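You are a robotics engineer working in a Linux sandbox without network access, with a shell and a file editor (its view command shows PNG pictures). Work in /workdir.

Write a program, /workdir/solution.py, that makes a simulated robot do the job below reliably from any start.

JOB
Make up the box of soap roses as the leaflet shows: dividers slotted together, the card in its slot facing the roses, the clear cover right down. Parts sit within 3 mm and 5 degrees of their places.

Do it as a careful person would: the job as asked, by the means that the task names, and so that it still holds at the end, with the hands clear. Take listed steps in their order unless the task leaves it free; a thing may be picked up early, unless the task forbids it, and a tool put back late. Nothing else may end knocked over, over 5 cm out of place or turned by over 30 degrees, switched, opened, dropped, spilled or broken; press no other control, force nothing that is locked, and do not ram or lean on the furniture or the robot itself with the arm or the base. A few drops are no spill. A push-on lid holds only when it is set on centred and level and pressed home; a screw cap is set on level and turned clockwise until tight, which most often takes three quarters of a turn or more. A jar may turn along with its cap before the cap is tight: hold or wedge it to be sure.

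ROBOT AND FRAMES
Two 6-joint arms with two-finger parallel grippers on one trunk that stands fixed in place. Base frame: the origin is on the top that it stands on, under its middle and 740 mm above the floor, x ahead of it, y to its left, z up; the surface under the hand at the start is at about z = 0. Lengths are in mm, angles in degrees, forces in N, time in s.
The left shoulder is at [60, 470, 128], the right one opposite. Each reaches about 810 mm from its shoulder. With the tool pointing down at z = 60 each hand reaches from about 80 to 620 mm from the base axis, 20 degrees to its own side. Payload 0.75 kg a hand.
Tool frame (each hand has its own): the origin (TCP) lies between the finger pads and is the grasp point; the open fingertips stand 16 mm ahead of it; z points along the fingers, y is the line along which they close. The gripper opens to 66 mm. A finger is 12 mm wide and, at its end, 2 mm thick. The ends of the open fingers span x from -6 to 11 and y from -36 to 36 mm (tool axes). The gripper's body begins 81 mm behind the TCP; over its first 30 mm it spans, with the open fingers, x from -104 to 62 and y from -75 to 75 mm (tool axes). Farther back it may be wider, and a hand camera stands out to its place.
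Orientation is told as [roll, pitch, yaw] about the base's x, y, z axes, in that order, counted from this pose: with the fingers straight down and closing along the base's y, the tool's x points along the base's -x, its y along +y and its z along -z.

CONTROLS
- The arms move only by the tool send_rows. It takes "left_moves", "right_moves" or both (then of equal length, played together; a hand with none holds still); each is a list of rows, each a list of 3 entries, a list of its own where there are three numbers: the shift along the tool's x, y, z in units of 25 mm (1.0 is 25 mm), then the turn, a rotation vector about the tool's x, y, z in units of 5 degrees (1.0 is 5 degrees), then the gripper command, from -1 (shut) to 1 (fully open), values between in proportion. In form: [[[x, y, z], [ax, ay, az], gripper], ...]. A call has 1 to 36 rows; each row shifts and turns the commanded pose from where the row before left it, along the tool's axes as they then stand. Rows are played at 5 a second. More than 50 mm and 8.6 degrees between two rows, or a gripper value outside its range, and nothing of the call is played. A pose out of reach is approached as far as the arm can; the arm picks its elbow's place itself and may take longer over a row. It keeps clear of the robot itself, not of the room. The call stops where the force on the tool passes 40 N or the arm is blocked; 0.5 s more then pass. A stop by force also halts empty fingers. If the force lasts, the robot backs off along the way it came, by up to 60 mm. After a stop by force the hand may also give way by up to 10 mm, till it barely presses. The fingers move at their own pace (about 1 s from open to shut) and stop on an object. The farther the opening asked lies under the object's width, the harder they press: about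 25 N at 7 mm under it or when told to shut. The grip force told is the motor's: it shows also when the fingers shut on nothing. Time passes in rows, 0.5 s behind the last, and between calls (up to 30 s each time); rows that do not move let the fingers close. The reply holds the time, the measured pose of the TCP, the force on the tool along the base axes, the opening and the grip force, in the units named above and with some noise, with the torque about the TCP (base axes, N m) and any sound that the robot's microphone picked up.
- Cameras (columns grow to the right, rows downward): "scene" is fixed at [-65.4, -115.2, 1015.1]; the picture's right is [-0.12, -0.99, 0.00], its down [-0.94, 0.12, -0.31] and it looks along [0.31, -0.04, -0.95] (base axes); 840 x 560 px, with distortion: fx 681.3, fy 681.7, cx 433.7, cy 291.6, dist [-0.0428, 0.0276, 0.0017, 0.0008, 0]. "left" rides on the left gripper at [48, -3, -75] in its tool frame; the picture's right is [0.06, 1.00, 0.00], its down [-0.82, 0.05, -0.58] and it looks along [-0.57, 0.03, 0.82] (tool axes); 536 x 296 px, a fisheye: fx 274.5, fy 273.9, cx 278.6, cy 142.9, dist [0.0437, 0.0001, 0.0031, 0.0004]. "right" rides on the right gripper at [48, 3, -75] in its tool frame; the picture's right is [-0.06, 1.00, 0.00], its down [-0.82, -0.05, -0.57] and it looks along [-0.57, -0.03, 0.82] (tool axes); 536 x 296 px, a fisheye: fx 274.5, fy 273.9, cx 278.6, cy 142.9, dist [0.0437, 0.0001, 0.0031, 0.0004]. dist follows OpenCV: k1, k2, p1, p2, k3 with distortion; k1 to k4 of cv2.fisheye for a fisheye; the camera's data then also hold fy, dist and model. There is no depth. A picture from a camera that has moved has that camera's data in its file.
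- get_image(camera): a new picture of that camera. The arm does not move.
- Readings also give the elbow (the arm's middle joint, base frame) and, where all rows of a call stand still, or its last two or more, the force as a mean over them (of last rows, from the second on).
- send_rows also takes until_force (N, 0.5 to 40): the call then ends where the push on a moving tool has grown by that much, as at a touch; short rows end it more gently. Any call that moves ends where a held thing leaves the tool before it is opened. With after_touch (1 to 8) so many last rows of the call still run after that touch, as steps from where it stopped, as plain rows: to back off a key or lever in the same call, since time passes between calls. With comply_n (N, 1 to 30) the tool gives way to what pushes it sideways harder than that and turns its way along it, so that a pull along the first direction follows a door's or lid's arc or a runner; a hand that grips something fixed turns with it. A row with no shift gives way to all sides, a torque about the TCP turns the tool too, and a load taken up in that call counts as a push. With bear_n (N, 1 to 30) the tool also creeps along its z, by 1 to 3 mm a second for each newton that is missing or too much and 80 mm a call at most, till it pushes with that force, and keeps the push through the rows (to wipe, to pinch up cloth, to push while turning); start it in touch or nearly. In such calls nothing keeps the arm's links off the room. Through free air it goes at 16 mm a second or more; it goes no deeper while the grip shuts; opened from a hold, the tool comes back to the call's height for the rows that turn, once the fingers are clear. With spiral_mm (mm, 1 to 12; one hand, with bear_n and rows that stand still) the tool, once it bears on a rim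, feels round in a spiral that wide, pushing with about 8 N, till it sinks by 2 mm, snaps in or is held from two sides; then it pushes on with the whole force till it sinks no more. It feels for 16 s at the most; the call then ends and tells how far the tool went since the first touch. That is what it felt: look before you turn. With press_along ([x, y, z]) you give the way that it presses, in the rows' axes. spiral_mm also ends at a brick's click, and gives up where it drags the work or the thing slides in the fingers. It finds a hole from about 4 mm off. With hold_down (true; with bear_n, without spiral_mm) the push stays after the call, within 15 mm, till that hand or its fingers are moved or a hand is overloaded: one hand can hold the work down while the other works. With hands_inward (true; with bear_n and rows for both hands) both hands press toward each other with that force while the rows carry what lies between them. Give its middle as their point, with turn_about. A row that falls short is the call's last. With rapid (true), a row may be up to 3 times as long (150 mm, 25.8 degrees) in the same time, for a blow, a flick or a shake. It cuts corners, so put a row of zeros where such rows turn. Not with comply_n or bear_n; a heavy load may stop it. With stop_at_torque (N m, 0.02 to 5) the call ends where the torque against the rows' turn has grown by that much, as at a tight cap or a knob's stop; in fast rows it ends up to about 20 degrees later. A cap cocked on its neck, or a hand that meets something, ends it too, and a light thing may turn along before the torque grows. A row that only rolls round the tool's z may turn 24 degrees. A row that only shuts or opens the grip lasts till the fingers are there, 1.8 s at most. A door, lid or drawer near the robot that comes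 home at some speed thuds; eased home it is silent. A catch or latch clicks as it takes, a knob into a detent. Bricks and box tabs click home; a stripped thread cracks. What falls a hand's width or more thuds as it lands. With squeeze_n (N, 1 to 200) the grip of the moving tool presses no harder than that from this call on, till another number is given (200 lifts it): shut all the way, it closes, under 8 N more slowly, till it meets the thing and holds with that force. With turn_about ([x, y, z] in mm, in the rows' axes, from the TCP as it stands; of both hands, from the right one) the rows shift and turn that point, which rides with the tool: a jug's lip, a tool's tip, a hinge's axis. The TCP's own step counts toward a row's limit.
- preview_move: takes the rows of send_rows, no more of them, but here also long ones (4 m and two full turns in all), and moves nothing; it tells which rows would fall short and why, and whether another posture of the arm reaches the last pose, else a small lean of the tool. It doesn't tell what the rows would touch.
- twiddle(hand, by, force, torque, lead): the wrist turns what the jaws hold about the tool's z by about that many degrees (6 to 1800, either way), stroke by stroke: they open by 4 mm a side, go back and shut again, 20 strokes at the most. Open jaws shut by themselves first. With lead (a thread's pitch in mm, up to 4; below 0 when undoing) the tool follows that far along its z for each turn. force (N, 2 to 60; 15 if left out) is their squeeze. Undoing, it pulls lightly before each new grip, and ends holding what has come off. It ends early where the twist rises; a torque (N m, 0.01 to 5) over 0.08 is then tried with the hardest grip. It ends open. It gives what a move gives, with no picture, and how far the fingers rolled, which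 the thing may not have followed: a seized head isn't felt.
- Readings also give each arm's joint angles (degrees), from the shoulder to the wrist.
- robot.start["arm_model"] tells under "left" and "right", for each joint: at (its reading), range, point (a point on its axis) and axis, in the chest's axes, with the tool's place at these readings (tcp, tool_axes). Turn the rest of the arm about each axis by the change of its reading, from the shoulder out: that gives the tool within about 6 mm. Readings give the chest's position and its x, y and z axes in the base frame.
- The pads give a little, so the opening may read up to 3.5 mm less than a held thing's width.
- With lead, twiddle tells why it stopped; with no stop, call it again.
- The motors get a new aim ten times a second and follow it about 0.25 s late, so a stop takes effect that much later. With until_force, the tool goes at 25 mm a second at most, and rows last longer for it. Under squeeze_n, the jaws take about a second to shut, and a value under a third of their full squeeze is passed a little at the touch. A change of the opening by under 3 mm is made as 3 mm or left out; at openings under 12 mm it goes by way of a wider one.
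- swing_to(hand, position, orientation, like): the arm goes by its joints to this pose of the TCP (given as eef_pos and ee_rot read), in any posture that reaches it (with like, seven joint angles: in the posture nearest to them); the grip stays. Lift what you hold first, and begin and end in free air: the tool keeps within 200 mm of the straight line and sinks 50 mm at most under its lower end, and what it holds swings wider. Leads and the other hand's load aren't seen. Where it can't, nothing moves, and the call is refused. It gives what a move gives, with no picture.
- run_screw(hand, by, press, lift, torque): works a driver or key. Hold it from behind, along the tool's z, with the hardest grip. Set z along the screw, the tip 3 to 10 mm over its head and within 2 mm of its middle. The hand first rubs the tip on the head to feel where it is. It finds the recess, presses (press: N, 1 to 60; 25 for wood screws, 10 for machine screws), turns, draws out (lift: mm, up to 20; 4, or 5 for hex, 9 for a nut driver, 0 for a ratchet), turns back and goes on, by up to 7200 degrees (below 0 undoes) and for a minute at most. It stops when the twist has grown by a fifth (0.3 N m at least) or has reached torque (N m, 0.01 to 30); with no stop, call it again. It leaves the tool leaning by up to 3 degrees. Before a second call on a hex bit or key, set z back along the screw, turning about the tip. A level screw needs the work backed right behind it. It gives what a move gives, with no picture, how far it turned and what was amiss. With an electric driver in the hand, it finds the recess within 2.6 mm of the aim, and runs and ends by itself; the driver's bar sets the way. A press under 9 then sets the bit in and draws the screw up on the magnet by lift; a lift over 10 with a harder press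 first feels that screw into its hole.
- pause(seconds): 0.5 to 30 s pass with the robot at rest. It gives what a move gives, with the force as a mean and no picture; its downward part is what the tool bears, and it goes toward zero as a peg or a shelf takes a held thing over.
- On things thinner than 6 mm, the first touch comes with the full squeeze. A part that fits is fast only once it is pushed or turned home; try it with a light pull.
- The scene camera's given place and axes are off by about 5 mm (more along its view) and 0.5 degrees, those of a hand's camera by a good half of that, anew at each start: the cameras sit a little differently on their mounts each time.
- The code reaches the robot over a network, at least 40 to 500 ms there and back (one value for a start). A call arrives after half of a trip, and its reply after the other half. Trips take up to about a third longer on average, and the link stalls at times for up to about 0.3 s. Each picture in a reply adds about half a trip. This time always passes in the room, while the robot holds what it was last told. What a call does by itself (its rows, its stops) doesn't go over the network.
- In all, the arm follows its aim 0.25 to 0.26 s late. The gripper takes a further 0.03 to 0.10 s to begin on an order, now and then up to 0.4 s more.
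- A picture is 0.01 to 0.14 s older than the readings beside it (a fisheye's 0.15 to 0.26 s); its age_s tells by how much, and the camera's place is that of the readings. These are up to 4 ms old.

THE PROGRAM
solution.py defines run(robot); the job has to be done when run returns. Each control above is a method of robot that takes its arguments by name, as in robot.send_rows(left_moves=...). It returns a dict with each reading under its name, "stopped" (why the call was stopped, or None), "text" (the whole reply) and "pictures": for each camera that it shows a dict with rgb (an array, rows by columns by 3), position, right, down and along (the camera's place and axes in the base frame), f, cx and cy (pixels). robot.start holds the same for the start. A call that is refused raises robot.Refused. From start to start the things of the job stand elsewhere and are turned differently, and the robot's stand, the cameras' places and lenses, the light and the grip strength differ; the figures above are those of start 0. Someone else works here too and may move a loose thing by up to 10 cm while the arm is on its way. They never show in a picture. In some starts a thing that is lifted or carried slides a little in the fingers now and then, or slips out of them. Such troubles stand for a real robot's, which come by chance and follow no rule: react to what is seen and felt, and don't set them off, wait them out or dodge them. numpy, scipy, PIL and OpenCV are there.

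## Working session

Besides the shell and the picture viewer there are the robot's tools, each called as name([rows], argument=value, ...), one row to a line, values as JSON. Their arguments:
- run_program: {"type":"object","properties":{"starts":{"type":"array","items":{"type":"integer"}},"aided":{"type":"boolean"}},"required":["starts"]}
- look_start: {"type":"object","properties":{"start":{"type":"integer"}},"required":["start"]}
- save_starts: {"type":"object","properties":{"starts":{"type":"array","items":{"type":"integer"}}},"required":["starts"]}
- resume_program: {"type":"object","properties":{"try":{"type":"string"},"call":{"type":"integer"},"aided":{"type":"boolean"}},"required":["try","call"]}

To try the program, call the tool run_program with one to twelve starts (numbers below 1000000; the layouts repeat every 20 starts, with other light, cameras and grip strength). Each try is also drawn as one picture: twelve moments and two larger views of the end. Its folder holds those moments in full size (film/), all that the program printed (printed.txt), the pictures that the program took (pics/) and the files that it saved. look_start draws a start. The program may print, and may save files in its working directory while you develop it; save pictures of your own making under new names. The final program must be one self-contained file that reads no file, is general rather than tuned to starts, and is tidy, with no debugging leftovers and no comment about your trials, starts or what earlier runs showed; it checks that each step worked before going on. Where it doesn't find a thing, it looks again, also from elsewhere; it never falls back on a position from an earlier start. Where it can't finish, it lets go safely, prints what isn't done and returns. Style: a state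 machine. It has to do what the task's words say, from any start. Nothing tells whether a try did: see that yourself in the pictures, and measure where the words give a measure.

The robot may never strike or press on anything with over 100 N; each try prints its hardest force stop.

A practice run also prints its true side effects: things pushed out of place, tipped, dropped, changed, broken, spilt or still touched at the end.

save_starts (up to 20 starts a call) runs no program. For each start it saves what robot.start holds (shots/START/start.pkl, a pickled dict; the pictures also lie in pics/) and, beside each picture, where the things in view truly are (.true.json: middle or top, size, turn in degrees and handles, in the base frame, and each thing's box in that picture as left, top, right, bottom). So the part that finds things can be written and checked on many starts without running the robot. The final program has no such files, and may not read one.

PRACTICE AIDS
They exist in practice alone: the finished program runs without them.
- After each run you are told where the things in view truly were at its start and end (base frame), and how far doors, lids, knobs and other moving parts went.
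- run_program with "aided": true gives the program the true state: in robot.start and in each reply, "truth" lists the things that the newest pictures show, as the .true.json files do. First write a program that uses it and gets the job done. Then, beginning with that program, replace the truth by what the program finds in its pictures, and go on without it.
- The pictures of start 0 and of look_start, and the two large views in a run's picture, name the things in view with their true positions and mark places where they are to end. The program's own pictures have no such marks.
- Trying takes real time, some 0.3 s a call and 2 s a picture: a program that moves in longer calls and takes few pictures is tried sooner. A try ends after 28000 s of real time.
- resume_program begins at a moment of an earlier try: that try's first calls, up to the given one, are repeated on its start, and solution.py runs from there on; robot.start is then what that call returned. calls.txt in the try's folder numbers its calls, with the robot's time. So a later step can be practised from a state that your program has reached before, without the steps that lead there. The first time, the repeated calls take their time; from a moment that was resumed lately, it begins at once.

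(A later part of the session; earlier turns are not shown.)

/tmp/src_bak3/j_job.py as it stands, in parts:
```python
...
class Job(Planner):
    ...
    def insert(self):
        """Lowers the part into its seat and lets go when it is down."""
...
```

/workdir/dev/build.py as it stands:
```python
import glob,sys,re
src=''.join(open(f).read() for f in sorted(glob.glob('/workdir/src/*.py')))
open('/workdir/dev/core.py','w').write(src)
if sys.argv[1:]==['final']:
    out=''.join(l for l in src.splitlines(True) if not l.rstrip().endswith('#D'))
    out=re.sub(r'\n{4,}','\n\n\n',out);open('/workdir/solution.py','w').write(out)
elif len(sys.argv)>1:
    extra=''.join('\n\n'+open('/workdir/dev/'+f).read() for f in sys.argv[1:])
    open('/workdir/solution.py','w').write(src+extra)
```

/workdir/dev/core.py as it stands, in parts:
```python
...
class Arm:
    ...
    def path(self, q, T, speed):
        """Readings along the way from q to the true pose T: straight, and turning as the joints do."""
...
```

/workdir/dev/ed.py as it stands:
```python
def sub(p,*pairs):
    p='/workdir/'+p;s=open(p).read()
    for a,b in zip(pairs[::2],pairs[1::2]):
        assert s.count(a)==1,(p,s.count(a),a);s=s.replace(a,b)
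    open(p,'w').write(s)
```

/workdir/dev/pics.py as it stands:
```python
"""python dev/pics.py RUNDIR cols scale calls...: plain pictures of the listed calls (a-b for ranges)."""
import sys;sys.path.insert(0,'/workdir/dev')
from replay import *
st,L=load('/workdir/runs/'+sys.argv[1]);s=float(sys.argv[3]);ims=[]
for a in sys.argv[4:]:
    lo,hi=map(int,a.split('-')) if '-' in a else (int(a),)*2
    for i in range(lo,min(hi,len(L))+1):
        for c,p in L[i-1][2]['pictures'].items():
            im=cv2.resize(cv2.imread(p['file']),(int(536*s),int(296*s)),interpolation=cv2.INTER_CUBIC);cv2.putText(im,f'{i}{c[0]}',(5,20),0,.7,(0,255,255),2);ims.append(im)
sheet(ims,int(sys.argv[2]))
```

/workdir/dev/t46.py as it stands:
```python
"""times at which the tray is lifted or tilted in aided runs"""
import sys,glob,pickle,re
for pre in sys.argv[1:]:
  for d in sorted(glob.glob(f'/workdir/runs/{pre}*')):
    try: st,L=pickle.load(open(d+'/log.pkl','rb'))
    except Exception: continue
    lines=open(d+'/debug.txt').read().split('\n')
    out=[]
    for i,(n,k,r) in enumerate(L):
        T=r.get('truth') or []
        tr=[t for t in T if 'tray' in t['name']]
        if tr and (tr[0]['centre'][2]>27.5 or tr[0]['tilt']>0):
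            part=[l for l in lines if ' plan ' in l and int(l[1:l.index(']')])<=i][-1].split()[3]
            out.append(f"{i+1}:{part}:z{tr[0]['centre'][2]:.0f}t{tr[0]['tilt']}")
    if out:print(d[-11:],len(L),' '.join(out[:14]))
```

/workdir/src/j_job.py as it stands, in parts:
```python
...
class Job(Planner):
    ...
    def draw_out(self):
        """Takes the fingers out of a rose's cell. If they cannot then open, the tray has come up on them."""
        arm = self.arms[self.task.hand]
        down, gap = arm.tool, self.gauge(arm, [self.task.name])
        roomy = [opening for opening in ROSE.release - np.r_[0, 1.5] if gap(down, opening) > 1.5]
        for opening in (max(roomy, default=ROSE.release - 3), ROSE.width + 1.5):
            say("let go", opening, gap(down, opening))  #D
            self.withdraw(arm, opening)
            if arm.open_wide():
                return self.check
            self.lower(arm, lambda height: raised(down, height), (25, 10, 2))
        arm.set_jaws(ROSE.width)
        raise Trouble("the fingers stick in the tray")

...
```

run_program(starts=[211,215], aided=true)

```text
start 211: the program ran to its end; ended at 1119 s after 533 calls; force stops 0; side effects: none; picture: runs/026_start211/film.png
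truly, at the start (base frame, mm): gift tray middle [311.0, -246.0, 27.0], turned -4.0 degrees; long divider middle [457.0, -147.0, 23.0], turned -90.0 degrees; short divider middle [412.0, 3.0, 23.0], turned 0.0 degrees; short divider middle [412.0, 53.0, 23.0], turned 0.0 degrees; pink soap rose middle [257.0, 3.0, 30.0], turned -90.0 degrees; purple soap rose middle [257.0, 73.0, 29.0], turned -40.0 degrees; pink soap rose middle [257.0, 143.0, 30.0], turned 10.0 degrees; purple soap rose middle [327.0, 143.0, 29.0], turned 60.0 degrees; pink soap rose middle [462.0, 143.0, 30.0], turned 110.0 degrees; purple soap rose middle [395.0, 143.0, 29.0], turned 160.0 degrees; message card middle [456.0, -362.0, 38.0], turned -90.0 degrees; clear cover middle [316.0, -451.0, 52.0], turned 171.0 degrees; soap rose board middle [352.0, -147.0, 9.0], turned -90.0 degrees; soap rose leaflet middle [606.0, -143.0, 133.0], turned -91.0 degrees; kraft stock box middle [688.0, 204.0, 23.0], turned -88.0 degrees; kraft stock box middle [688.0, 296.0, 23.0], turned -94.0 degrees
truly, at the end (base frame, mm): gift tray middle [314.0, -244.0, 27.0], turned -6.0 degrees; long divider middle [314.0, -247.0, 33.0], turned 174.0 degrees; short divider middle [283.0, -245.0, 33.0], turned 84.0 degrees; short divider middle [345.0, -250.0, 33.0], turned -96.0 degrees; pink soap rose middle [255.0, -210.0, 40.0], turned 40.0 degrees; purple soap rose middle [373.0, -285.0, 39.0], turned 28.0 degrees; pink soap rose middle [380.0, -223.0, 40.0], turned 143.0 degrees; purple soap rose middle [317.0, -217.0, 39.0], turned -7.0 degrees; pink soap rose middle [309.0, -279.0, 40.0], turned 148.0 degrees; purple soap rose middle [249.0, -273.0, 39.0], turned -69.0 degrees; message card middle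 [319.0, -181.0, 48.0], turned -6.0 degrees; clear cover middle [316.0, -244.0, 62.0], turned 174.0 degrees; soap rose board middle [352.0, -148.0, 9.0], turned -90.0 degrees
The box is made up.

start 215: the program ran to its end; ended at 1162 s after 588 calls; force stops 0; side effects: none; picture: runs/026_start215/film.png
truly, at the start (base frame, mm): gift tray middle [224.0, -132.0, 27.0], turned -149.0 degrees; long divider middle [411.0, -110.0, 23.0], turned -89.0 degrees; short divider middle [364.0, 39.0, 23.0], turned 1.0 degrees; short divider middle [363.0, 89.0, 23.0], turned 1.0 degrees; pink soap rose middle [209.0, 37.0, 30.0], turned -89.0 degrees; purple soap rose middle [208.0, 107.0, 29.0], turned -39.0 degrees; pink soap rose middle [207.0, 177.0, 30.0], turned 11.0 degrees; purple soap rose middle [277.0, 178.0, 29.0], turned 61.0 degrees; pink soap rose middle [412.0, 180.0, 30.0], turned 111.0 degrees; purple soap rose middle [345.0, 179.0, 29.0], turned 161.0 degrees; message card middle [412.0, -325.0, 38.0], turned -89.0 degrees; clear cover middle [283.0, -347.0, 52.0], turned 1.0 degrees; soap rose board middle [306.0, -112.0, 9.0], turned -89.0 degrees; soap rose leaflet middle [567.0, -148.0, 133.0], turned -91.0 degrees; kraft stock box middle [638.0, 254.0, 23.0], turned -88.0 degrees; kraft stock box middle [638.0, 346.0, 23.0], turned -94.0 degrees
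truly, at the end (base frame, mm): gift tray middle [230.0, -132.0, 27.0], turned -156.0 degrees; long divider middle [229.0, -129.0, 33.0], turned -156.0 degrees; short divider middle [200.0, -143.0, 33.0], turned -66.0 degrees; short divider middle [257.0, -117.0, 33.0], turned -66.0 degrees; pink soap rose middle [300.0, -134.0, 40.0], turned -110.0 degrees; purple soap rose middle [158.0, -125.0, 39.0], turned 135.0 degrees; pink soap rose middle [216.0, -100.0, 40.0], turned -98.0 degrees; purple soap rose middle [242.0, -159.0, 39.0], turned -155.0 degrees; pink soap rose middle [185.0, -184.0, 39.0], turned 89.0 degrees; purple soap rose middle [274.0, -76.0, 39.0], turned 52.0 degrees; message card middle [257.0, -191.0, 48.0], turned -156.0 degrees; clear cover middle [230.0, -133.0, 62.0], turned -156.0 degrees; soap rose board middle [306.0, -112.0, 9.0], turned -89.0 degrees
The box is made up.
```

```bash
cd /workdir && for r in 211 215; do grep -E "let go|forced|after|!!|misfit .*rose" runs/026_start$r/debug.txt | cut -c1-150; echo; done
```

```text
[66] after 11.8 0.1 [('gift tray', [311.0, -246.0, 27.0], -4.0, 0)]
[101] after 11.8 0.1 [('gift tray', [311.0, -245.0, 27.0], -4.0, 0)]
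[149] after 11.8 0.3 [('gift tray', [311.0, -245.0, 27.0], -4.0, 0)]
[187] after 10.0 0.1 [('gift tray', [311.0, -246.0, 27.0], -4.0, 0)]
[215] let go 52.0 4.27
[215] forced 66
[218] after 65.8 0.1 [('gift tray', [311.0, -246.0, 27.0], -4.0, 0)]
[220] misfit pink rose 1 0.06
[239] after 58.0 0.0 [('gift tray', [311.0, -246.0, 27.0], -4.0, 0)]
[270] let go 52.0 2.56
[270] forced 66
[273] after 66.0 0.0 [('gift tray', [310.0, -246.0, 27.0], -4.0, 0)]
[275] misfit pink rose 2 1.47
[297] after 58.2 0.1 [('gift tray', [310.0, -246.0, 27.0], -4.0, 0)]
[323] let go 52.0 3.32
[323] forced 66
[326] after 66.0 0.0 [('gift tray', [310.0, -246.0, 27.0], -4.0, 0)]
[328] misfit pink rose 3 1.18
[351] let go 49 1.97
[351] forced 66
[354] after 65.8 0.0 [('gift tray', [311.0, -247.0, 27.0], -4.0, 0)]
[356] misfit purple rose 2 0.37
[375] after 58.0 0.0 [('gift tray', [311.0, -247.0, 27.0], -4.0, 0)]
[401] let go 52.0 3.44
[401] forced 66
[404] after 66.0 0.1 [('gift tray', [312.0, -247.0, 27.0], -4.0, 0)]
[406] misfit purple rose 3 0.27
[424] after 57.8 0.1 [('gift tray', [312.0, -247.0, 27.0], -4.0, 0)]
[449] let go 49 0.92
[449] forced 66
[452] after 57.2 0.2 [('gift tray', [315.0, -246.0, 73.0], -4.0, 1)]
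[457] let go 47.5 0.94
[460] after 46.2 0.0 [('gift tray', [314.0, -245.0, 27.0], -6.0, 0)]
[462] misfit purple rose 1 0.27
[466] misfit pink rose 1 0.55
[466] misfit pink rose 2 1.98
[466] misfit pink rose 3 1.22
[466] misfit purple rose 1 0.72
[466] misfit purple rose 2 1.13
[466] misfit purple rose 3 0.52
[487] let go 52.0 4.98
[487] forced 66
[490] after 65.8 0.2 [('gift tray', [314.0, -245.0, 27.0], -6.0, 0)]
[492] misfit pink rose 2 1.0
[496] misfit pink rose 1 0.45
[496] misfit pink rose 2 1.18
[496] misfit pink rose 3 1.26
[496] misfit purple rose 1 0.69
[496] misfit purple rose 2 1.57
[496] misfit purple rose 3 0.35
[528] after 30.5 0.1 [('gift tray', [314.0, -244.0, 27.0], -6.0, 0)]

[70] after 11.9 0.0 [('gift tray', [225.0, -132.0, 27.0], -148.0, 0)]
[114] after 11.9 0.0 [('gift tray', [226.0, -134.0, 27.0], -149.0, 0)]
[151] !! the short divider 2 has caught on an edge
[177] after 11.9 0.1 [('gift tray', [225.0, -136.0, 27.0], -149.0, 0)]
[217] after 10.2 0.0 [('gift tray', [226.0, -135.0, 27.0], -149.0, 0)]
[251] let go 52.0 3.3
[251] forced 66
[254] after 66.0 0.0 [('gift tray', [227.0, -135.0, 27.0], -149.0, 0)]
[256] misfit pink rose 2 1.49
[277] let go 52.0 3.21
[277] forced 66
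[280] after 66.0 0.0 [('gift tray', [227.0, -135.0, 27.0], -149.0, 0)]
[282] misfit pink rose 1 1.26
[302] after 58.1 0.0 [('gift tray', [227.0, -135.0, 27.0], -149.0, 0)]
[328] let go 52.0 4.03
[328] forced 66
[331] after 66.0 0.0 [('gift tray', [228.0, -135.0, 27.0], -149.0, 0)]
[333] misfit pink rose 3 1.13
[355] let go 52.0 4.49
[355] forced 66
[358] after 66.0 0.0 [('gift tray', [228.0, -134.0, 27.0], -149.0, 0)]
[360] misfit purple rose 3 1.23
[388] let go 52.0 4.37
[388] forced 66
[391] after 66.0 0.2 [('gift tray', [228.0, -134.0, 27.0], -149.0, 0)]
[393] misfit purple rose 1 2.02
[413] after 58.1 0.0 [('gift tray', [228.0, -134.0, 27.0], -149.0, 0)]
[440] let go 52.0 2.78
[440] forced 66
[443] after 65.6 0.1 [('gift tray', [230.0, -132.0, 27.0], -156.0, 0)]
[445] misfit purple rose 2 0.63
[449] misfit pink rose 1 1.65
[449] misfit pink rose 2 0.89
[449] misfit pink rose 3 1.73
[449] misfit purple rose 1 2.14
[449] misfit purple rose 2 0.83
[449] misfit purple rose 3 0.94
[475] let go 52.0 6.52
[475] forced 66
[478] after 65.6 0.0 [('gift tray', [230.0, -132.0, 27.0], -156.0, 0)]
[480] misfit purple rose 1 1.16
[484] misfit pink rose 1 1.98
[484] misfit pink rose 2 0.67
[484] misfit pink rose 3 2.13
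[484] misfit purple rose 1 0.89
[484] misfit purple rose 2 0.68
[484] misfit purple rose 3 0.85
[512] let go 52.0 4.23
[512] forced 66
[515] after 66.0 0.1 [('gift tray', [230.0, -133.0, 27.0], -156.0, 0)]
[517] misfit pink rose 1 0.9
[536] let go 52.0 3.89
[536] forced 66
[539] after 66.0 0.0 [('gift tray', [230.0, -133.0, 27.0], -156.0, 0)]
[541] misfit pink rose 3 0.34
[545] misfit pink rose 1 1.1
[545] misfit pink rose 2 0.59
[545] misfit pink rose 3 0.84
[545] misfit purple rose 1 0.97
[545] misfit purple rose 2 0.9
[545] misfit purple rose 3 0.62
[582] after 30.3 0.2 [('gift tray', [230.0, -132.0, 27.0], -156.0, 0)]
```

```bash
cd /workdir && export OMP_NUM_THREADS=1 OPENBLAS_NUM_THREADS=1 && python - <<'E'
import sys;sys.path.insert(0,'dev')
from ed import sub
sub('src/j_job.py','ROSE.width + 1.5):','ROSE.width + 2):')
E
python dev/build.py rec.py && python -c "import solution"; df -h /workdir | tail -1
```

```text
/dev/vda        252G  5.5G   76G   7% /
```

run_program(starts=[220,221,222,223,224,225,226,227,228,231,233,238], aided=true)

```text
start 220: the program ran to its end; ended at 960 s after 492 calls; force stops 0; side effects: none; picture: runs/027_start220/film.png
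truly, at the start (base frame, mm): gift tray middle [296.0, -169.0, 27.0], turned -91.0 degrees; long divider middle [443.0, -170.0, 23.0], turned -91.0 degrees; short divider middle [400.0, -20.0, 23.0], turned -1.0 degrees; short divider middle [401.0, 30.0, 23.0], turned -1.0 degrees; pink soap rose middle [245.0, -18.0, 30.0], turned -91.0 degrees; purple soap rose middle [246.0, 52.0, 29.0], turned -41.0 degrees; pink soap rose middle [247.0, 122.0, 30.0], turned 9.0 degrees; purple soap rose middle [317.0, 121.0, 29.0], turned 59.0 degrees; pink soap rose middle [452.0, 120.0, 30.0], turned 109.0 degrees; purple soap rose middle [385.0, 120.0, 29.0], turned 159.0 degrees; message card middle [440.0, -385.0, 38.0], turned -91.0 degrees; clear cover middle [305.0, -504.0, 52.0], turned -13.0 degrees; soap rose board middle [338.0, -169.0, 9.0], turned -91.0 degrees; soap rose leaflet middle [598.0, -95.0, 133.0], turned -91.0 degrees; kraft stock box middle [688.0, 204.0, 23.0], turned -88.0 degrees
truly, at the end (base frame, mm): gift tray middle [300.0, -165.0, 27.0], turned -91.0 degrees; long divider middle [297.0, -165.0, 33.0], turned -91.0 degrees; short divider middle [297.0, -133.0, 33.0], turned -1.0 degrees; short divider middle [297.0, -196.0, 33.0], turned -1.0 degrees; pink soap rose middle [265.0, -164.0, 40.0], turned -48.0 degrees; purple soap rose middle [329.0, -166.0, 39.0], turned -102.0 degrees; pink soap rose middle [329.0, -229.0, 40.0], turned 84.0 degrees; purple soap rose middle [264.0, -227.0, 39.0], turned 39.0 degrees; pink soap rose middle [328.0, -102.0, 40.0], turned -29.0 degrees; purple soap rose middle [267.0, -102.0, 39.0], turned -65.0 degrees; message card middle [366.0, -165.0, 48.0], turned -91.0 degrees; clear cover middle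 [301.0, -164.0, 62.0], turned 89.0 degrees; soap rose board middle [339.0, -169.0, 9.0], turned -91.0 degrees
The box is made up.

start 221: the program ran to its end; ended at 959 s after 479 calls; force stops 0; side effects: none; picture: runs/027_start221/film.png
truly, at the start (base frame, mm): gift tray middle [267.0, -125.0, 27.0], turned 40.0 degrees; long divider middle [450.0, -85.0, 23.0], turned -92.0 degrees; short divider middle [410.0, 66.0, 23.0], turned -2.0 degrees; short divider middle [412.0, 116.0, 23.0], turned -2.0 degrees; pink soap rose middle [255.0, 72.0, 30.0], turned -92.0 degrees; purple soap rose middle [258.0, 142.0, 29.0], turned -42.0 degrees; pink soap rose middle [260.0, 212.0, 30.0], turned 8.0 degrees; purple soap rose middle [330.0, 209.0, 29.0], turned 58.0 degrees; pink soap rose middle [465.0, 204.0, 30.0], turned 108.0 degrees; purple soap rose middle [398.0, 207.0, 29.0], turned 158.0 degrees; message card middle [441.0, -300.0, 38.0], turned -92.0 degrees; clear cover middle [298.0, -368.0, 52.0], turned 180.0 degrees; soap rose board middle [345.0, -82.0, 9.0], turned -92.0 degrees; soap rose leaflet middle [613.0, -53.0, 133.0], turned -89.0 degrees; kraft stock box middle [688.0, 304.0, 23.0], turned -88.0 degrees; kraft stock box middle [688.0, 396.0, 23.0], turned -94.0 degrees
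truly, at the end (base frame, mm): gift tray middle [268.0, -126.0, 27.0], turned 40.0 degrees; long divider middle [270.0, -129.0, 33.0], turned 40.0 degrees; short divider middle [294.0, -109.0, 33.0], turned -50.0 degrees; short divider middle [246.0, -150.0, 33.0], turned -50.0 degrees; pink soap rose middle [202.0, -145.0, 39.0], turned -142.0 degrees; purple soap rose middle [251.0, -104.0, 39.0], turned -28.0 degrees; pink soap rose middle [298.0, -62.0, 39.0], turned -87.0 degrees; purple soap rose middle [243.0, -194.0, 39.0], turned 145.0 degrees; pink soap rose middle [291.0, -154.0, 40.0], turned 10.0 degrees; purple soap rose middle [338.0, -114.0, 39.0], turned 152.0 degrees; message card middle [227.0, -78.0, 48.0], turned 40.0 degrees; clear cover middle [268.0, -127.0, 62.0], turned -140.0 degrees; soap rose board middle [345.0, -82.0, 9.0], turned -92.0 degrees
The box is made up.

start 222: the program ran to its end; ended at 935 s after 462 calls; force stops 0; side effects: none; picture: runs/027_start222/film.png
truly, at the start (base frame, mm): gift tray middle [257.0, -135.0, 27.0], turned -104.0 degrees; long divider middle [409.0, -117.0, 23.0], turned -89.0 degrees; short divider middle [363.0, 32.0, 23.0], turned 1.0 degrees; short divider middle [362.0, 82.0, 23.0], turned 1.0 degrees; pink soap rose middle [208.0, 31.0, 30.0], turned -89.0 degrees; purple soap rose middle [207.0, 101.0, 29.0], turned -39.0 degrees; pink soap rose middle [206.0, 171.0, 30.0], turned 11.0 degrees; purple soap rose middle [276.0, 171.0, 29.0], turned 61.0 degrees; pink soap rose middle [411.0, 173.0, 30.0], turned 111.0 degrees; purple soap rose middle [344.0, 172.0, 29.0], turned 161.0 degrees; message card middle [411.0, -332.0, 38.0], turned -89.0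 degrees; clear cover middle [299.0, -431.0, 52.0], turned -54.0 degrees; soap rose board middle [304.0, -118.0, 9.0], turned -89.0 degrees; soap rose leaflet middle [570.0, -116.0, 133.0], turned -88.0 degrees; kraft stock box middle [638.0, 254.0, 23.0], turned -88.0 degrees; kraft stock box middle [638.0, 346.0, 23.0], turned -94.0 degrees
truly, at the end (base frame, mm): gift tray middle [255.0, -136.0, 27.0], turned -105.0 degrees; long divider middle [253.0, -136.0, 33.0], turned -105.0 degrees; short divider middle [245.0, -166.0, 33.0], turned -15.0 degrees; short divider middle [260.0, -105.0, 33.0], turned -15.0 degrees; pink soap rose middle [268.0, -204.0, 40.0], turned -148.0 degrees; purple soap rose middle [284.0, -142.0, 39.0], turned -99.0 degrees; pink soap rose middle [301.0, -83.0, 40.0], turned -47.0 degrees; purple soap rose middle [238.0, -66.0, 39.0], turned 2.0 degrees; pink soap rose middle [223.0, -127.0, 40.0], turned 140.0 degrees; purple soap rose middle [206.0, -188.0, 39.0], turned 13.0 degrees; message card middle [318.0, -153.0, 48.0], turned -104.0 degrees; clear cover middle [256.0, -136.0, 62.0], turned -105.0 degrees; soap rose board middle [304.0, -118.0, 9.0], turned -89.0 degrees
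The box is made up.

start 223: the program ran to its end; ended at 940 s after 464 calls; force stops 0; side effects: none; picture: runs/027_start223/film.png
truly, at the start (base frame, mm): gift tray middle [278.0, -33.0, 27.0], turned -98.0 degrees; long divider middle [424.0, -53.0, 23.0], turned -98.0 degrees; short divider middle [400.0, 101.0, 23.0], turned -8.0 degrees; short divider middle [407.0, 151.0, 23.0], turned -8.0 degrees; pink soap rose middle [247.0, 123.0, 30.0], turned -98.0 degrees; purple soap rose middle [256.0, 192.0, 29.0], turned -48.0 degrees; pink soap rose middle [266.0, 262.0, 30.0], turned 2.0 degrees; purple soap rose middle [336.0, 252.0, 29.0], turned 52.0 degrees; pink soap rose middle [469.0, 233.0, 30.0], turned 102.0 degrees; purple soap rose middle [403.0, 242.0, 29.0], turned 152.0 degrees; message card middle [393.0, -266.0, 38.0], turned -98.0 degrees; clear cover middle [240.0, -287.0, 52.0], turned 78.0 degrees; soap rose board middle [320.0, -39.0, 9.0], turned -98.0 degrees; soap rose leaflet middle [620.0, -38.0, 133.0], turned -88.0 degrees
truly, at the end (base frame, mm): gift tray middle [281.0, -36.0, 27.0], turned -98.0 degrees; long divider middle [278.0, -36.0, 33.0], turned -98.0 degrees; short divider middle [274.0, -67.0, 33.0], turned -8.0 degrees; short divider middle [283.0, -5.0, 33.0], turned 173.0 degrees; pink soap rose middle [302.0, -102.0, 40.0], turned -33.0 degrees; purple soap rose middle [309.0, -40.0, 39.0], turned -85.0 degrees; pink soap rose middle [317.0, 23.0, 40.0], turned 42.0 degrees; purple soap rose middle [256.0, 29.0, 39.0], turned 84.0 degrees; pink soap rose middle [247.0, -31.0, 40.0], turned -38.0 degrees; purple soap rose middle [239.0, -94.0, 39.0], turned 104.0 degrees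; message card middle [345.0, -44.0, 48.0], turned -98.0 degrees; clear cover middle [281.0, -36.0, 62.0], turned 82.0 degrees
The box is made up.

start 224: the program ran to its end; ended at 962 s after 468 calls; force stops 0; side effects: none; picture: runs/027_start224/film.png
truly, at the start (base frame, mm): gift tray middle [315.0, -148.0, 27.0], turned -88.0 degrees; long divider middle [462.0, -142.0, 23.0], turned -88.0 degrees; short divider middle [411.0, 6.0, 23.0], turned 2.0 degrees; short divider middle [409.0, 56.0, 23.0], turned 2.0 degrees; pink soap rose middle [256.0, 0.0, 30.0], turned -88.0 degrees; purple soap rose middle [254.0, 70.0, 29.0], turned -38.0 degrees; pink soap rose middle [251.0, 140.0, 30.0], turned 12.0 degrees; purple soap rose middle [321.0, 143.0, 29.0], turned 62.0 degrees; pink soap rose middle [456.0, 148.0, 30.0], turned 112.0 degrees; purple soap rose middle [389.0, 145.0, 29.0], turned 162.0 degrees; message card middle [468.0, -357.0, 38.0], turned -88.0 degrees; clear cover middle [313.0, -443.0, 51.0], turned -21.0 degrees; soap rose board middle [357.0, -146.0, 9.0], turned -88.0 degrees; kraft stock box middle [688.0, 204.0, 23.0], turned -88.0 degrees; kraft stock box middle [688.0, 296.0, 23.0], turned -94.0 degrees; soap rose leaflet middle [621.0, -178.0, 133.0], turned -91.0 degrees
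truly, at the end (base frame, mm): gift tray middle [318.0, -147.0, 27.0], turned -88.0 degrees; long divider middle [315.0, -147.0, 33.0], turned 92.0 degrees; short divider middle [314.0, -116.0, 33.0], turned 2.0 degrees; short divider middle [316.0, -179.0, 33.0], turned 2.0 degrees; pink soap rose middle [345.0, -83.0, 40.0], turned -23.0 degrees; purple soap rose middle [285.0, -211.0, 39.0], turned -37.0 degrees; pink soap rose middle [348.0, -210.0, 40.0], turned 73.0 degrees; purple soap rose middle [346.0, -146.0, 39.0], turned -147.0 degrees; pink soap rose middle [283.0, -149.0, 40.0], turned 69.0 degrees; purple soap rose middle [282.0, -86.0, 39.0], turned 118.0 degrees; message card middle [383.0, -145.0, 48.0], turned -88.0 degrees; clear cover middle [319.0, -147.0, 62.0], turned -88.0 degrees; soap rose board middle [356.0, -147.0, 9.0], turned -88.0 degrees
The box is made up.

start 225: the program ran to its end; ended at 927 s after 464 calls; force stops 0; side effects: none; picture: runs/027_start225/film.png
truly, at the start (base frame, mm): gift tray middle [305.0, -169.0, 27.0], turned -90.0 degrees; long divider middle [452.0, -170.0, 23.0], turned -90.0 degrees; short divider middle [407.0, -20.0, 23.0], turned 0.0 degrees; short divider middle [407.0, 30.0, 23.0], turned 0.0 degrees; pink soap rose middle [252.0, -19.0, 30.0], turned -90.0 degrees; purple soap rose middle [253.0, 51.0, 29.0], turned -40.0 degrees; pink soap rose middle [253.0, 121.0, 30.0], turned 10.0 degrees; purple soap rose middle [323.0, 121.0, 29.0], turned 60.0 degrees; pink soap rose middle [458.0, 120.0, 30.0], turned 110.0 degrees; purple soap rose middle [391.0, 120.0, 29.0], turned 160.0 degrees; message card middle [449.0, -385.0, 38.0], turned -90.0 degrees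; clear cover middle [314.0, -458.0, 52.0], turned -178.0 degrees; soap rose board middle [347.0, -170.0, 9.0], turned -90.0 degrees; soap rose leaflet middle [600.0, -178.0, 133.0], turned -90.0 degrees; kraft stock box middle [688.0, 204.0, 23.0], turned -88.0 degrees
truly, at the end (base frame, mm): gift tray middle [305.0, -170.0, 27.0], turned -90.0 degrees; long divider middle [303.0, -170.0, 33.0], turned 90.0 degrees; short divider middle [303.0, -138.0, 33.0], turned 0.0 degrees; short divider middle [303.0, -201.0, 33.0], turned 0.0 degrees; pink soap rose middle [271.0, -169.0, 40.0], turned 41.0 degrees; purple soap rose middle [270.0, -233.0, 39.0], turned -12.0 degrees; pink soap rose middle [335.0, -234.0, 40.0], turned 85.0 degrees; purple soap rose middle [334.0, -169.0, 39.0], turned -46.0 degrees; pink soap rose middle [335.0, -107.0, 40.0], turned -29.0 degrees; purple soap rose middle [271.0, -108.0, 39.0], turned 115.0 degrees; message card middle [371.0, -171.0, 48.0], turned -90.0 degrees; clear cover middle [306.0, -170.0, 62.0], turned 90.0 degrees; soap rose board middle [346.0, -171.0, 9.0], turned -90.0 degrees
The box is made up.

start 226: the program ran to its end; ended at 1203 s after 572 calls; force stops 0; side effects: none; picture: runs/027_start226/film.png
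truly, at the start (base frame, mm): gift tray middle [301.0, -167.0, 27.0], turned -91.0 degrees; long divider middle [448.0, -169.0, 23.0], turned -91.0 degrees; short divider middle [405.0, -19.0, 23.0], turned -1.0 degrees; short divider middle [406.0, 31.0, 23.0], turned -1.0 degrees; pink soap rose middle [250.0, -16.0, 30.0], turned -91.0 degrees; purple soap rose middle [251.0, 54.0, 29.0], turned -41.0 degrees; pink soap rose middle [252.0, 124.0, 30.0], turned 9.0 degrees; purple soap rose middle [322.0, 123.0, 29.0], turned 59.0 degrees; pink soap rose middle [457.0, 121.0, 30.0], turned 109.0 degrees; purple soap rose middle [390.0, 122.0, 29.0], turned 159.0 degrees; message card middle [444.0, -384.0, 38.0], turned -91.0 degrees; clear cover middle [261.0, -397.0, 52.0], turned 99.0 degrees; soap rose board middle [343.0, -168.0, 9.0], turned -91.0 degrees; soap rose leaflet middle [622.0, -92.0, 133.0], turned -91.0 degrees; kraft stock box middle [688.0, 204.0, 23.0], turned -88.0 degrees; kraft stock box middle [688.0, 296.0, 23.0], turned -94.0 degrees
truly, at the end (base frame, mm): gift tray middle [305.0, -166.0, 27.0], turned -90.0 degrees; long divider middle [302.0, -166.0, 33.0], turned 90.0 degrees; short divider middle [302.0, -197.0, 33.0], turned 0.0 degrees; short divider middle [302.0, -134.0, 33.0], turned 0.0 degrees; pink soap rose middle [334.0, -104.0, 40.0], turned -47.0 degrees; purple soap rose middle [269.0, -228.0, 39.0], turned -11.0 degrees; pink soap rose middle [334.0, -230.0, 40.0], turned 68.0 degrees; purple soap rose middle [334.0, -165.0, 39.0], turned -46.0 degrees; pink soap rose middle [269.0, -168.0, 40.0], turned -24.0 degrees; purple soap rose middle [270.0, -103.0, 39.0], turned 114.0 degrees; message card middle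 [370.0, -168.0, 48.0], turned -90.0 degrees; clear cover middle [305.0, -166.0, 62.0], turned -90.0 degrees; soap rose board middle [343.0, -168.0, 9.0], turned -91.0 degrees
The box is made up.

start 227: the program ran to its end; ended at 1008 s after 496 calls; force stops 0; side effects: none; picture: runs/027_start227/film.png
truly, at the start (base frame, mm): gift tray middle [310.0, -162.0, 27.0], turned -89.0 degrees; long divider middle [457.0, -159.0, 23.0], turned -89.0 degrees; short divider middle [408.0, -10.0, 23.0], turned 1.0 degrees; short divider middle [407.0, 40.0, 23.0], turned 1.0 degrees; pink soap rose middle [253.0, -13.0, 30.0], turned -89.0 degrees; purple soap rose middle [252.0, 57.0, 29.0], turned -39.0 degrees; pink soap rose middle [250.0, 127.0, 30.0], turned 11.0 degrees; purple soap rose middle [320.0, 128.0, 29.0], turned 61.0 degrees; pink soap rose middle [455.0, 131.0, 30.0], turned 111.0 degrees; purple soap rose middle [388.0, 130.0, 29.0], turned 161.0 degrees; message card middle [460.0, -374.0, 38.0], turned -89.0 degrees; clear cover middle [332.0, -397.0, 52.0], turned 1.0 degrees; soap rose board middle [352.0, -161.0, 9.0], turned -89.0 degrees; soap rose leaflet middle [622.0, -161.0, 133.0], turned -90.0 degrees; kraft stock box middle [688.0, 204.0, 23.0], turned -88.0 degrees
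truly, at the end (base frame, mm): gift tray middle [312.0, -162.0, 27.0], turned -89.0 degrees; long divider middle [309.0, -162.0, 33.0], turned 91.0 degrees; short divider middle [309.0, -194.0, 33.0], turned 1.0 degrees; short divider middle [308.0, -131.0, 33.0], turned 2.0 degrees; pink soap rose middle [278.0, -163.0, 40.0], turned 47.0 degrees; purple soap rose middle [279.0, -226.0, 39.0], turned -7.0 degrees; pink soap rose middle [344.0, -225.0, 40.0], turned 72.0 degrees; purple soap rose middle [341.0, -161.0, 39.0], turned -132.0 degrees; pink soap rose middle [339.0, -99.0, 40.0], turned -28.0 degrees; purple soap rose middle [275.0, -100.0, 39.0], turned 119.0 degrees; message card middle [377.0, -162.0, 48.0], turned -88.0 degrees; clear cover middle [312.0, -163.0, 62.0], turned -88.0 degrees; soap rose board middle [352.0, -161.0, 9.0], turned -89.0 degrees
The box is made up.

start 228: the program ran to its end; ended at 1106 s after 449 calls; force stops 0; side effects: none; picture: runs/027_start228/film.png
truly, at the start (base frame, mm): gift tray middle [222.0, -41.0, 27.0], turned -171.0 degrees; long divider middle [396.0, -44.0, 23.0], turned -91.0 degrees; short divider middle [353.0, 107.0, 23.0], turned -1.0 degrees; short divider middle [354.0, 157.0, 23.0], turned -1.0 degrees; pink soap rose middle [198.0, 109.0, 30.0], turned -91.0 degrees; purple soap rose middle [199.0, 179.0, 29.0], turned -41.0 degrees; pink soap rose middle [201.0, 249.0, 30.0], turned 9.0 degrees; purple soap rose middle [271.0, 248.0, 29.0], turned 59.0 degrees; pink soap rose middle [406.0, 246.0, 30.0], turned 109.0 degrees; purple soap rose middle [339.0, 247.0, 29.0], turned 159.0 degrees; message card middle [392.0, -258.0, 38.0], turned -91.0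 degrees; clear cover middle [208.0, -290.0, 52.0], turned -5.0 degrees; kraft stock box middle [638.0, 304.0, 23.0], turned -88.0 degrees; kraft stock box middle [638.0, 396.0, 23.0], turned -94.0 degrees; kraft stock box middle [638.0, 488.0, 23.0], turned -87.0 degrees; soap rose leaflet middle [560.0, -80.0, 133.0], turned -92.0 degrees
truly, at the end (base frame, mm): gift tray middle [223.0, -41.0, 27.0], turned -171.0 degrees; long divider middle [222.0, -38.0, 33.0], turned -171.0 degrees; short divider middle [253.0, -33.0, 33.0], turned -82.0 degrees; short divider middle [191.0, -43.0, 33.0], turned -81.0 degrees; pink soap rose middle [288.0, -60.0, 40.0], turned -20.0 degrees; purple soap rose middle [227.0, -70.0, 39.0], turned 27.0 degrees; pink soap rose middle [164.0, -78.0, 39.0], turned 154.0 degrees; purple soap rose middle [280.0, 2.0, 39.0], turned 113.0 degrees; pink soap rose middle [217.0, -8.0, 40.0], turned 163.0 degrees; purple soap rose middle [155.0, -16.0, 39.0], turned 32.0 degrees; message card middle [233.0, -105.0, 48.0], turned -172.0 degrees; clear cover middle [224.0, -41.0, 62.0], turned 9.0 degrees
The box is made up.

start 231: the program ran to its end; ended at 920 s after 450 calls; force stops 0; side effects: none; picture: runs/027_start231/film.png
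truly, at the start (base frame, mm): gift tray middle [311.0, -246.0, 27.0], turned -4.0 degrees; long divider middle [457.0, -147.0, 23.0], turned -90.0 degrees; short divider middle [412.0, 3.0, 23.0], turned 0.0 degrees; short divider middle [412.0, 53.0, 23.0], turned 0.0 degrees; pink soap rose middle [257.0, 3.0, 30.0], turned -90.0 degrees; purple soap rose middle [257.0, 73.0, 29.0], turned -40.0 degrees; pink soap rose middle [257.0, 143.0, 30.0], turned 10.0 degrees; purple soap rose middle [327.0, 143.0, 29.0], turned 60.0 degrees; pink soap rose middle [462.0, 143.0, 30.0], turned 110.0 degrees; purple soap rose middle [395.0, 143.0, 29.0], turned 160.0 degrees; message card middle [456.0, -362.0, 38.0], turned -90.0 degrees; clear cover middle [316.0, -451.0, 52.0], turned 171.0 degrees; soap rose board middle [352.0, -147.0, 9.0], turned -90.0 degrees; soap rose leaflet middle [606.0, -143.0, 133.0], turned -91.0 degrees; kraft stock box middle [688.0, 204.0, 23.0], turned -88.0 degrees
truly, at the end (base frame, mm): gift tray middle [311.0, -246.0, 27.0], turned -4.0 degrees; long divider middle [311.0, -249.0, 33.0], turned 176.0 degrees; short divider middle [279.0, -247.0, 33.0], turned 86.0 degrees; short divider middle [343.0, -251.0, 33.0], turned -94.0 degrees; pink soap rose middle [377.0, -222.0, 40.0], turned -48.0 degrees; purple soap rose middle [372.0, -285.0, 39.0], turned 29.0 degrees; pink soap rose middle [250.0, -213.0, 40.0], turned -112.0 degrees; purple soap rose middle [314.0, -217.0, 39.0], turned -3.0 degrees; pink soap rose middle [310.0, -279.0, 40.0], turned -29.0 degrees; purple soap rose middle [247.0, -278.0, 39.0], turned -66.0 degrees; message card middle [316.0, -182.0, 48.0], turned -5.0 degrees; clear cover middle [313.0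, -246.0, 62.0], turned 176.0 degrees; soap rose board middle [352.0, -148.0, 9.0], turned -90.0 degrees
The box is made up.

start 233: the program ran to its end; ended at 1031 s after 480 calls; force stops 0; side effects: none; picture: runs/027_start233/film.png
truly, at the start (base frame, mm): gift tray middle [293.0, -189.0, 27.0], turned -88.0 degrees; long divider middle [462.0, -158.0, 23.0], turned -88.0 degrees; short divider middle [412.0, -9.0, 23.0], turned 2.0 degrees; short divider middle [410.0, 41.0, 23.0], turned 2.0 degrees; pink soap rose middle [257.0, -15.0, 30.0], turned -88.0 degrees; purple soap rose middle [254.0, 55.0, 29.0], turned -38.0 degrees; pink soap rose middle [252.0, 125.0, 30.0], turned 12.0 degrees; purple soap rose middle [322.0, 128.0, 29.0], turned 62.0 degrees; pink soap rose middle [457.0, 132.0, 30.0], turned 112.0 degrees; purple soap rose middle [390.0, 130.0, 29.0], turned 162.0 degrees; message card middle [468.0, -373.0, 38.0], turned -88.0 degrees; clear cover middle [319.0, -472.0, 52.0], turned -125.0 degrees; soap rose board middle [357.0, -161.0, 9.0], turned -88.0 degrees; soap rose leaflet middle [622.0, -110.0, 133.0], turned -89.0 degrees; kraft stock box middle [688.0, 204.0, 23.0], turned -88.0 degrees
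truly, at the end (base frame, mm): gift tray middle [292.0, -188.0, 27.0], turned -88.0 degrees; long divider middle [289.0, -188.0, 33.0], turned 92.0 degrees; short divider middle [288.0, -157.0, 33.0], turned 2.0 degrees; short divider middle [290.0, -220.0, 33.0], turned 2.0 degrees; pink soap rose middle [258.0, -189.0, 40.0], turned -134.0 degrees; purple soap rose middle [260.0, -251.0, 39.0], turned -7.0 degrees; pink soap rose middle [323.0, -251.0, 40.0], turned 89.0 degrees; purple soap rose middle [319.0, -189.0, 39.0], turned 48.0 degrees; pink soap rose middle [318.0, -125.0, 40.0], turned -32.0 degrees; purple soap rose middle [255.0, -126.0, 39.0], turned 120.0 degrees; message card middle [357.0, -187.0, 48.0], turned -87.0 degrees; clear cover middle [292.0, -189.0, 62.0], turned 92.0 degrees; soap rose board middle [357.0, -160.0, 9.0], turned -88.0 degrees
The box is made up.

start 238: the program ran to its end; ended at 1041 s after 525 calls; force stops 0; side effects: none; picture: runs/027_start238/film.png
truly, at the start (base frame, mm): gift tray middle [327.0, -168.0, 27.0], turned -93.0 degrees; long divider middle [456.0, -137.0, 23.0], turned -90.0 degrees; short divider middle [412.0, 14.0, 23.0], turned 0.0 degrees; short divider middle [413.0, 64.0, 23.0], turned 0.0 degrees; pink soap rose middle [257.0, 15.0, 30.0], turned -90.0 degrees; purple soap rose middle [258.0, 85.0, 29.0], turned -40.0 degrees; pink soap rose middle [258.0, 155.0, 30.0], turned 10.0 degrees; purple soap rose middle [328.0, 154.0, 29.0], turned 60.0 degrees; pink soap rose middle [463.0, 153.0, 30.0], turned 110.0 degrees; purple soap rose middle [396.0, 154.0, 29.0], turned 160.0 degrees; message card middle [453.0, -352.0, 38.0], turned -90.0 degrees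; clear cover middle [324.0, -371.0, 52.0], turned 0.0 degrees; soap rose board middle [351.0, -136.0, 9.0], turned -90.0 degrees; soap rose leaflet middle [613.0, -113.0, 133.0], turned -90.0 degrees; kraft stock box middle [688.0, 254.0, 23.0], turned -88.0 degrees; kraft stock box middle [688.0, 346.0, 23.0], turned -94.0 degrees
truly, at the end (base frame, mm): gift tray middle [329.0, -169.0, 27.0], turned -92.0 degrees; long divider middle [326.0, -169.0, 33.0], turned 88.0 degrees; short divider middle [325.0, -200.0, 33.0], turned -2.0 degrees; short divider middle [328.0, -137.0, 33.0], turned -2.0 degrees; pink soap rose middle [361.0, -107.0, 40.0], turned 41.0 degrees; purple soap rose middle [291.0, -230.0, 39.0], turned -73.0 degrees; pink soap rose middle [356.0, -231.0, 40.0], turned -37.0 degrees; purple soap rose middle [358.0, -170.0, 39.0], turned -154.0 degrees; pink soap rose middle [294.0, -169.0, 40.0], turned 60.0 degrees; purple soap rose middle [297.0, -104.0, 39.0], turned 111.0 degrees; message card middle [393.0, -172.0, 48.0], turned -92.0 degrees; clear cover middle [329.0, -169.0, 62.0], turned -92.0 degrees; soap rose board middle [351.0, -136.0, 9.0], turned -90.0 degrees
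The box is made up.
```

```bash
cd /workdir && export OMP_NUM_THREADS=1 OPENBLAS_NUM_THREADS=1; grep -H '!!' runs/027_*/debug.txt | cut -c6-150; python dev/end.py 027; python dev/t46.py 027; cat dev/end.py; grep -h "let go" runs/027_*/debug.txt | awk '{print $4}' | sort | uniq -c
```

```text
027_start224/debug.txt:[193] !! the pink rose 2 is not where it should be
027_start226/debug.txt:[48] !! not found: long divider
027_start226/debug.txt:[75] !! not found: long divider
027_start226/debug.txt:[102] !! not found: long divider
027_start226/debug.txt:[129] !! not found: long divider
027_start233/debug.txt:[134] !! the short divider 2 is not where it should be
tart220 lod:0.1/z33 shd:0.7/z33 shd:0.7/z33 cac:2.3/z48/t3 pir:0.4 pir:1.2 pir:2.2 pur:0.5 pur:0.4 pur:1.1 coc:1.4/z62
tart221 lod:0.7/z33 shd:1.0/z33 shd:1.5/z33 cac:1.0/z48 pir:1.2 pir:1.3 pir:1.3 pur:1.7 pur:1.0 pur:1.8 coc:1.0/z62
tart222 lod:1.2/z33 shd:1.1/z33 shd:0.3/z33 cac:1.3/z48 pir:1.3 pir:1.7 pir:1.8 pur:1.8 pur:0.5 pur:1.1 coc:1.0/z62
tart223 lod:0.4/z33 shd:0.4/z33 shd:0.8/z33 cac:1.1/z48 pir:1.1 pir:1.6 pir:0.7 pur:0.7 pur:2.4 pur:1.5 coc:0.0/z62
tart224 lod:0.1/z33 shd:0.4/z33 shd:0.4/z33 cac:1.1/z48/t2 pir:0.2 pir:1.6 pir:0.8 pur:0.3 pur:1.0 pur:1.4 coc:1.0/z62
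tart225 lod:1.0/z33 shd:1.1/z33 shd:1.1/z33 cac:2.2/z48/t3 pir:1.4 pir:1.4 pir:1.0 pur:0.0 pur:1.0 pur:1.4 coc:1.0/z62
tart226 lod:0.0/z33 shd:0.5/z33 shd:0.5/z33 cac:2.2/z48/t2 pir:1.0 pir:1.0 pir:2.2 pur:1.4 pur:1.0 pur:0.0 coc:0.0/z62
tart227 lod:0.1/z33 shd:0.7/z33 shd:0.6/z33 cac:1.5/z48 pir:1.1 pir:2.0 pir:1.0 pur:1.0 pur:0.5 pur:1.0 coc:1.0/z62
tart228 lod:0.5/z33 shd:0.7/z33 shd:0.4/z33 cac:0.8/z48 pir:1.8 pir:2.0 pir:1.7 pur:0.6 pur:1.4 pur:0.4 coc:1.0/z62
tart231 lod:0.2/z33 shd:0.4/z33 shd:0.8/z33 cac:0.6/z48 pir:1.3 pir:0.4 pir:2.4 pur:0.7 pur:1.0 pur:2.0 coc:2.0/z62
tart233 lod:0.1/z33 shd:0.4/z33 shd:0.4/z33 cac:1.6/z48 pir:1.0 pir:1.1 pir:1.2 pur:1.4 pur:2.8 pur:0.3 coc:1.0/z62
tart238 lod:0.1/z33 shd:0.4/z33 shd:1.0/z33 cac:0.8/z48 pir:0.8 pir:2.0 pir:1.2 pur:1.1 pur:0.0 pur:1.1 coc:0.0/z62
"""python dev/end.py RUNPREFIX: the parts' true offsets from their seats at the end (last truth seen of each)"""
import sys,glob,pickle,re;sys.path.insert(0,'/workdir/dev')
from core import *
def offsets(T):
    tr=next(t for t in T if 'tray' in t['name']);V=inverse(pose((*tr['centre'][:2],9),(0,0,tr['yaw'])));out=[]
    for kind,(sh,seats) in STEPS.items():
        for t in T:
            if all(k in t['name'] for k in kind.split()):
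                p=apply(V,t['centre']);s=min(seats,key=lambda s:norm(s[:2,3]-p[:2]));out.append((kind[:2]+kind.split()[-1][0],(p-s[:3,3])[:2],p[2]+9,wrap(t['yaw']-tr['yaw']-heading(s),360 if kind=='card' else 180),t.get('tilt',0)))
    return out
if __name__=='__main__':
  for pre in sys.argv[1:]:
    for d in sorted(glob.glob(f'/workdir/runs/{pre}*')):
        st,L=pickle.load(open(d+'/log.pkl','rb'));T=next(r['truth'] for n,k,r in L[::-1] if r.get('truth') and sum('rose' in t['name'] and 'soap rose b' not in t['name'] and 'leaf' not in t['name'] for t in r['truth'])>=6)
        print(d[-7:],' '.join(f'{k}:{norm(o):.1f}'+(f'/z{z:.0f}' if k[2]!='r' else '')+(f'/t{t}' if t>1 else '') for k,o,z,y,t in offsets(T)))
     10 49
      1 50.5
     65 52.0
```

```bash
cd /workdir && export OMP_NUM_THREADS=1 OPENBLAS_NUM_THREADS=1 && awk -F'[][]' '$2<165' runs/027_start226/debug.txt | grep -E "search long|confirm long|!!" | cut -c1-140; python dev/pics.py 027_start226 3 1 16-48
```

```text
[33] search long divider 0.44 [ 447.35 -163.35   88.35] [-1.  6.]
[36] search long divider 0.45 [ 448.65 -170.     88.  ] [ 1. -1.]
[38] search long divider 0.43 [ 446.79 -170.82   88.  ] [-1. -2.]
[41] search long divider 0.58 [ 447.7  -170.42   88.14] [-0. -1.]
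[43] search long divider 0.58 [ 447.7  -170.42   88.14] [-0. -1.]
[46] search long divider 0.58 [ 447.7  -170.88   88.12] [-0. -2.]
[48] search long divider 0.58 [ 448.2 -171.3   88.2] [ 0. -2.]
[48] !! not found: long divider
[62] search long divider 0.43 [ 447.   -162.65   89.17] [-1.  6.]
[65] search long divider 0.36 [ 449.63 -182.47   88.93] [  2. -13.]
[68] search long divider 0.55 [ 448.14 -170.23   88.23] [ 0. -1.]
[70] search long divider 0.55 [ 446.18 -165.35   89.88] [-2.  4.]
[73] search long divider 0.56 [ 445.54 -165.07   89.61] [-2.  4.]
[75] search long divider 0.56 [ 446.61 -165.54   89.77] [-1.  3.]
[75] !! not found: long divider
[89] search long divider 0.44 [ 446.39 -162.45   89.25] [-2.  7.]
[92] search long divider 0.4 [ 449.58 -173.     89.72] [ 2. -4.]
[95] search long divider 0.52 [ 447.16 -169.4    88.81] [-1. -0.]
[97] search long divider 0.52 [ 447.14 -169.31   88.69] [-1. -0.]
[100] search long divider 0.53 [ 447.06 -169.2    88.7 ] [-1. -0.]
[102] search long divider 0.53 [ 447.9 -169.7   88.2] [-0. -1.]
[102] !! not found: long divider
[116] search long divider 0.38 [ 446.22 -164.64   88.38] [-2.  4.]
[119] search long divider 0.39 [ 447.35 -169.92   89.17] [-1. -1.]
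[122] search long divider 0.53 [ 446.3  -170.61   89.05] [-2. -2.]
[124] search long divider 0.52 [ 446.33 -170.38   89.02] [-2. -1.]
[127] search long divider 0.52 [ 446.22 -170.03   89.02] [-2. -1.]
[129] search long divider 0.54 [ 448.16 -170.92   88.48] [ 0. -2.]
[129] !! not found: long divider
[143] search long divider 0.46 [ 446.17 -162.39   88.56] [-2.  7.]
[146] search long divider 0.5 [ 447.35 -171.     88.35] [-1. -2.]
[146] confirm long divider True 126/143 27/29 99/114
[148] confirm long divider True 111/127 18/19 93/108
[150] confirm long divider True 111/125 16/17 95/108
[152] confirm long divider True 126/126 3/3 123/123
[158] confirm long divider True 54/56 0/0 54/56
[163] confirm long divider True 187/193 11/11 176/182
```

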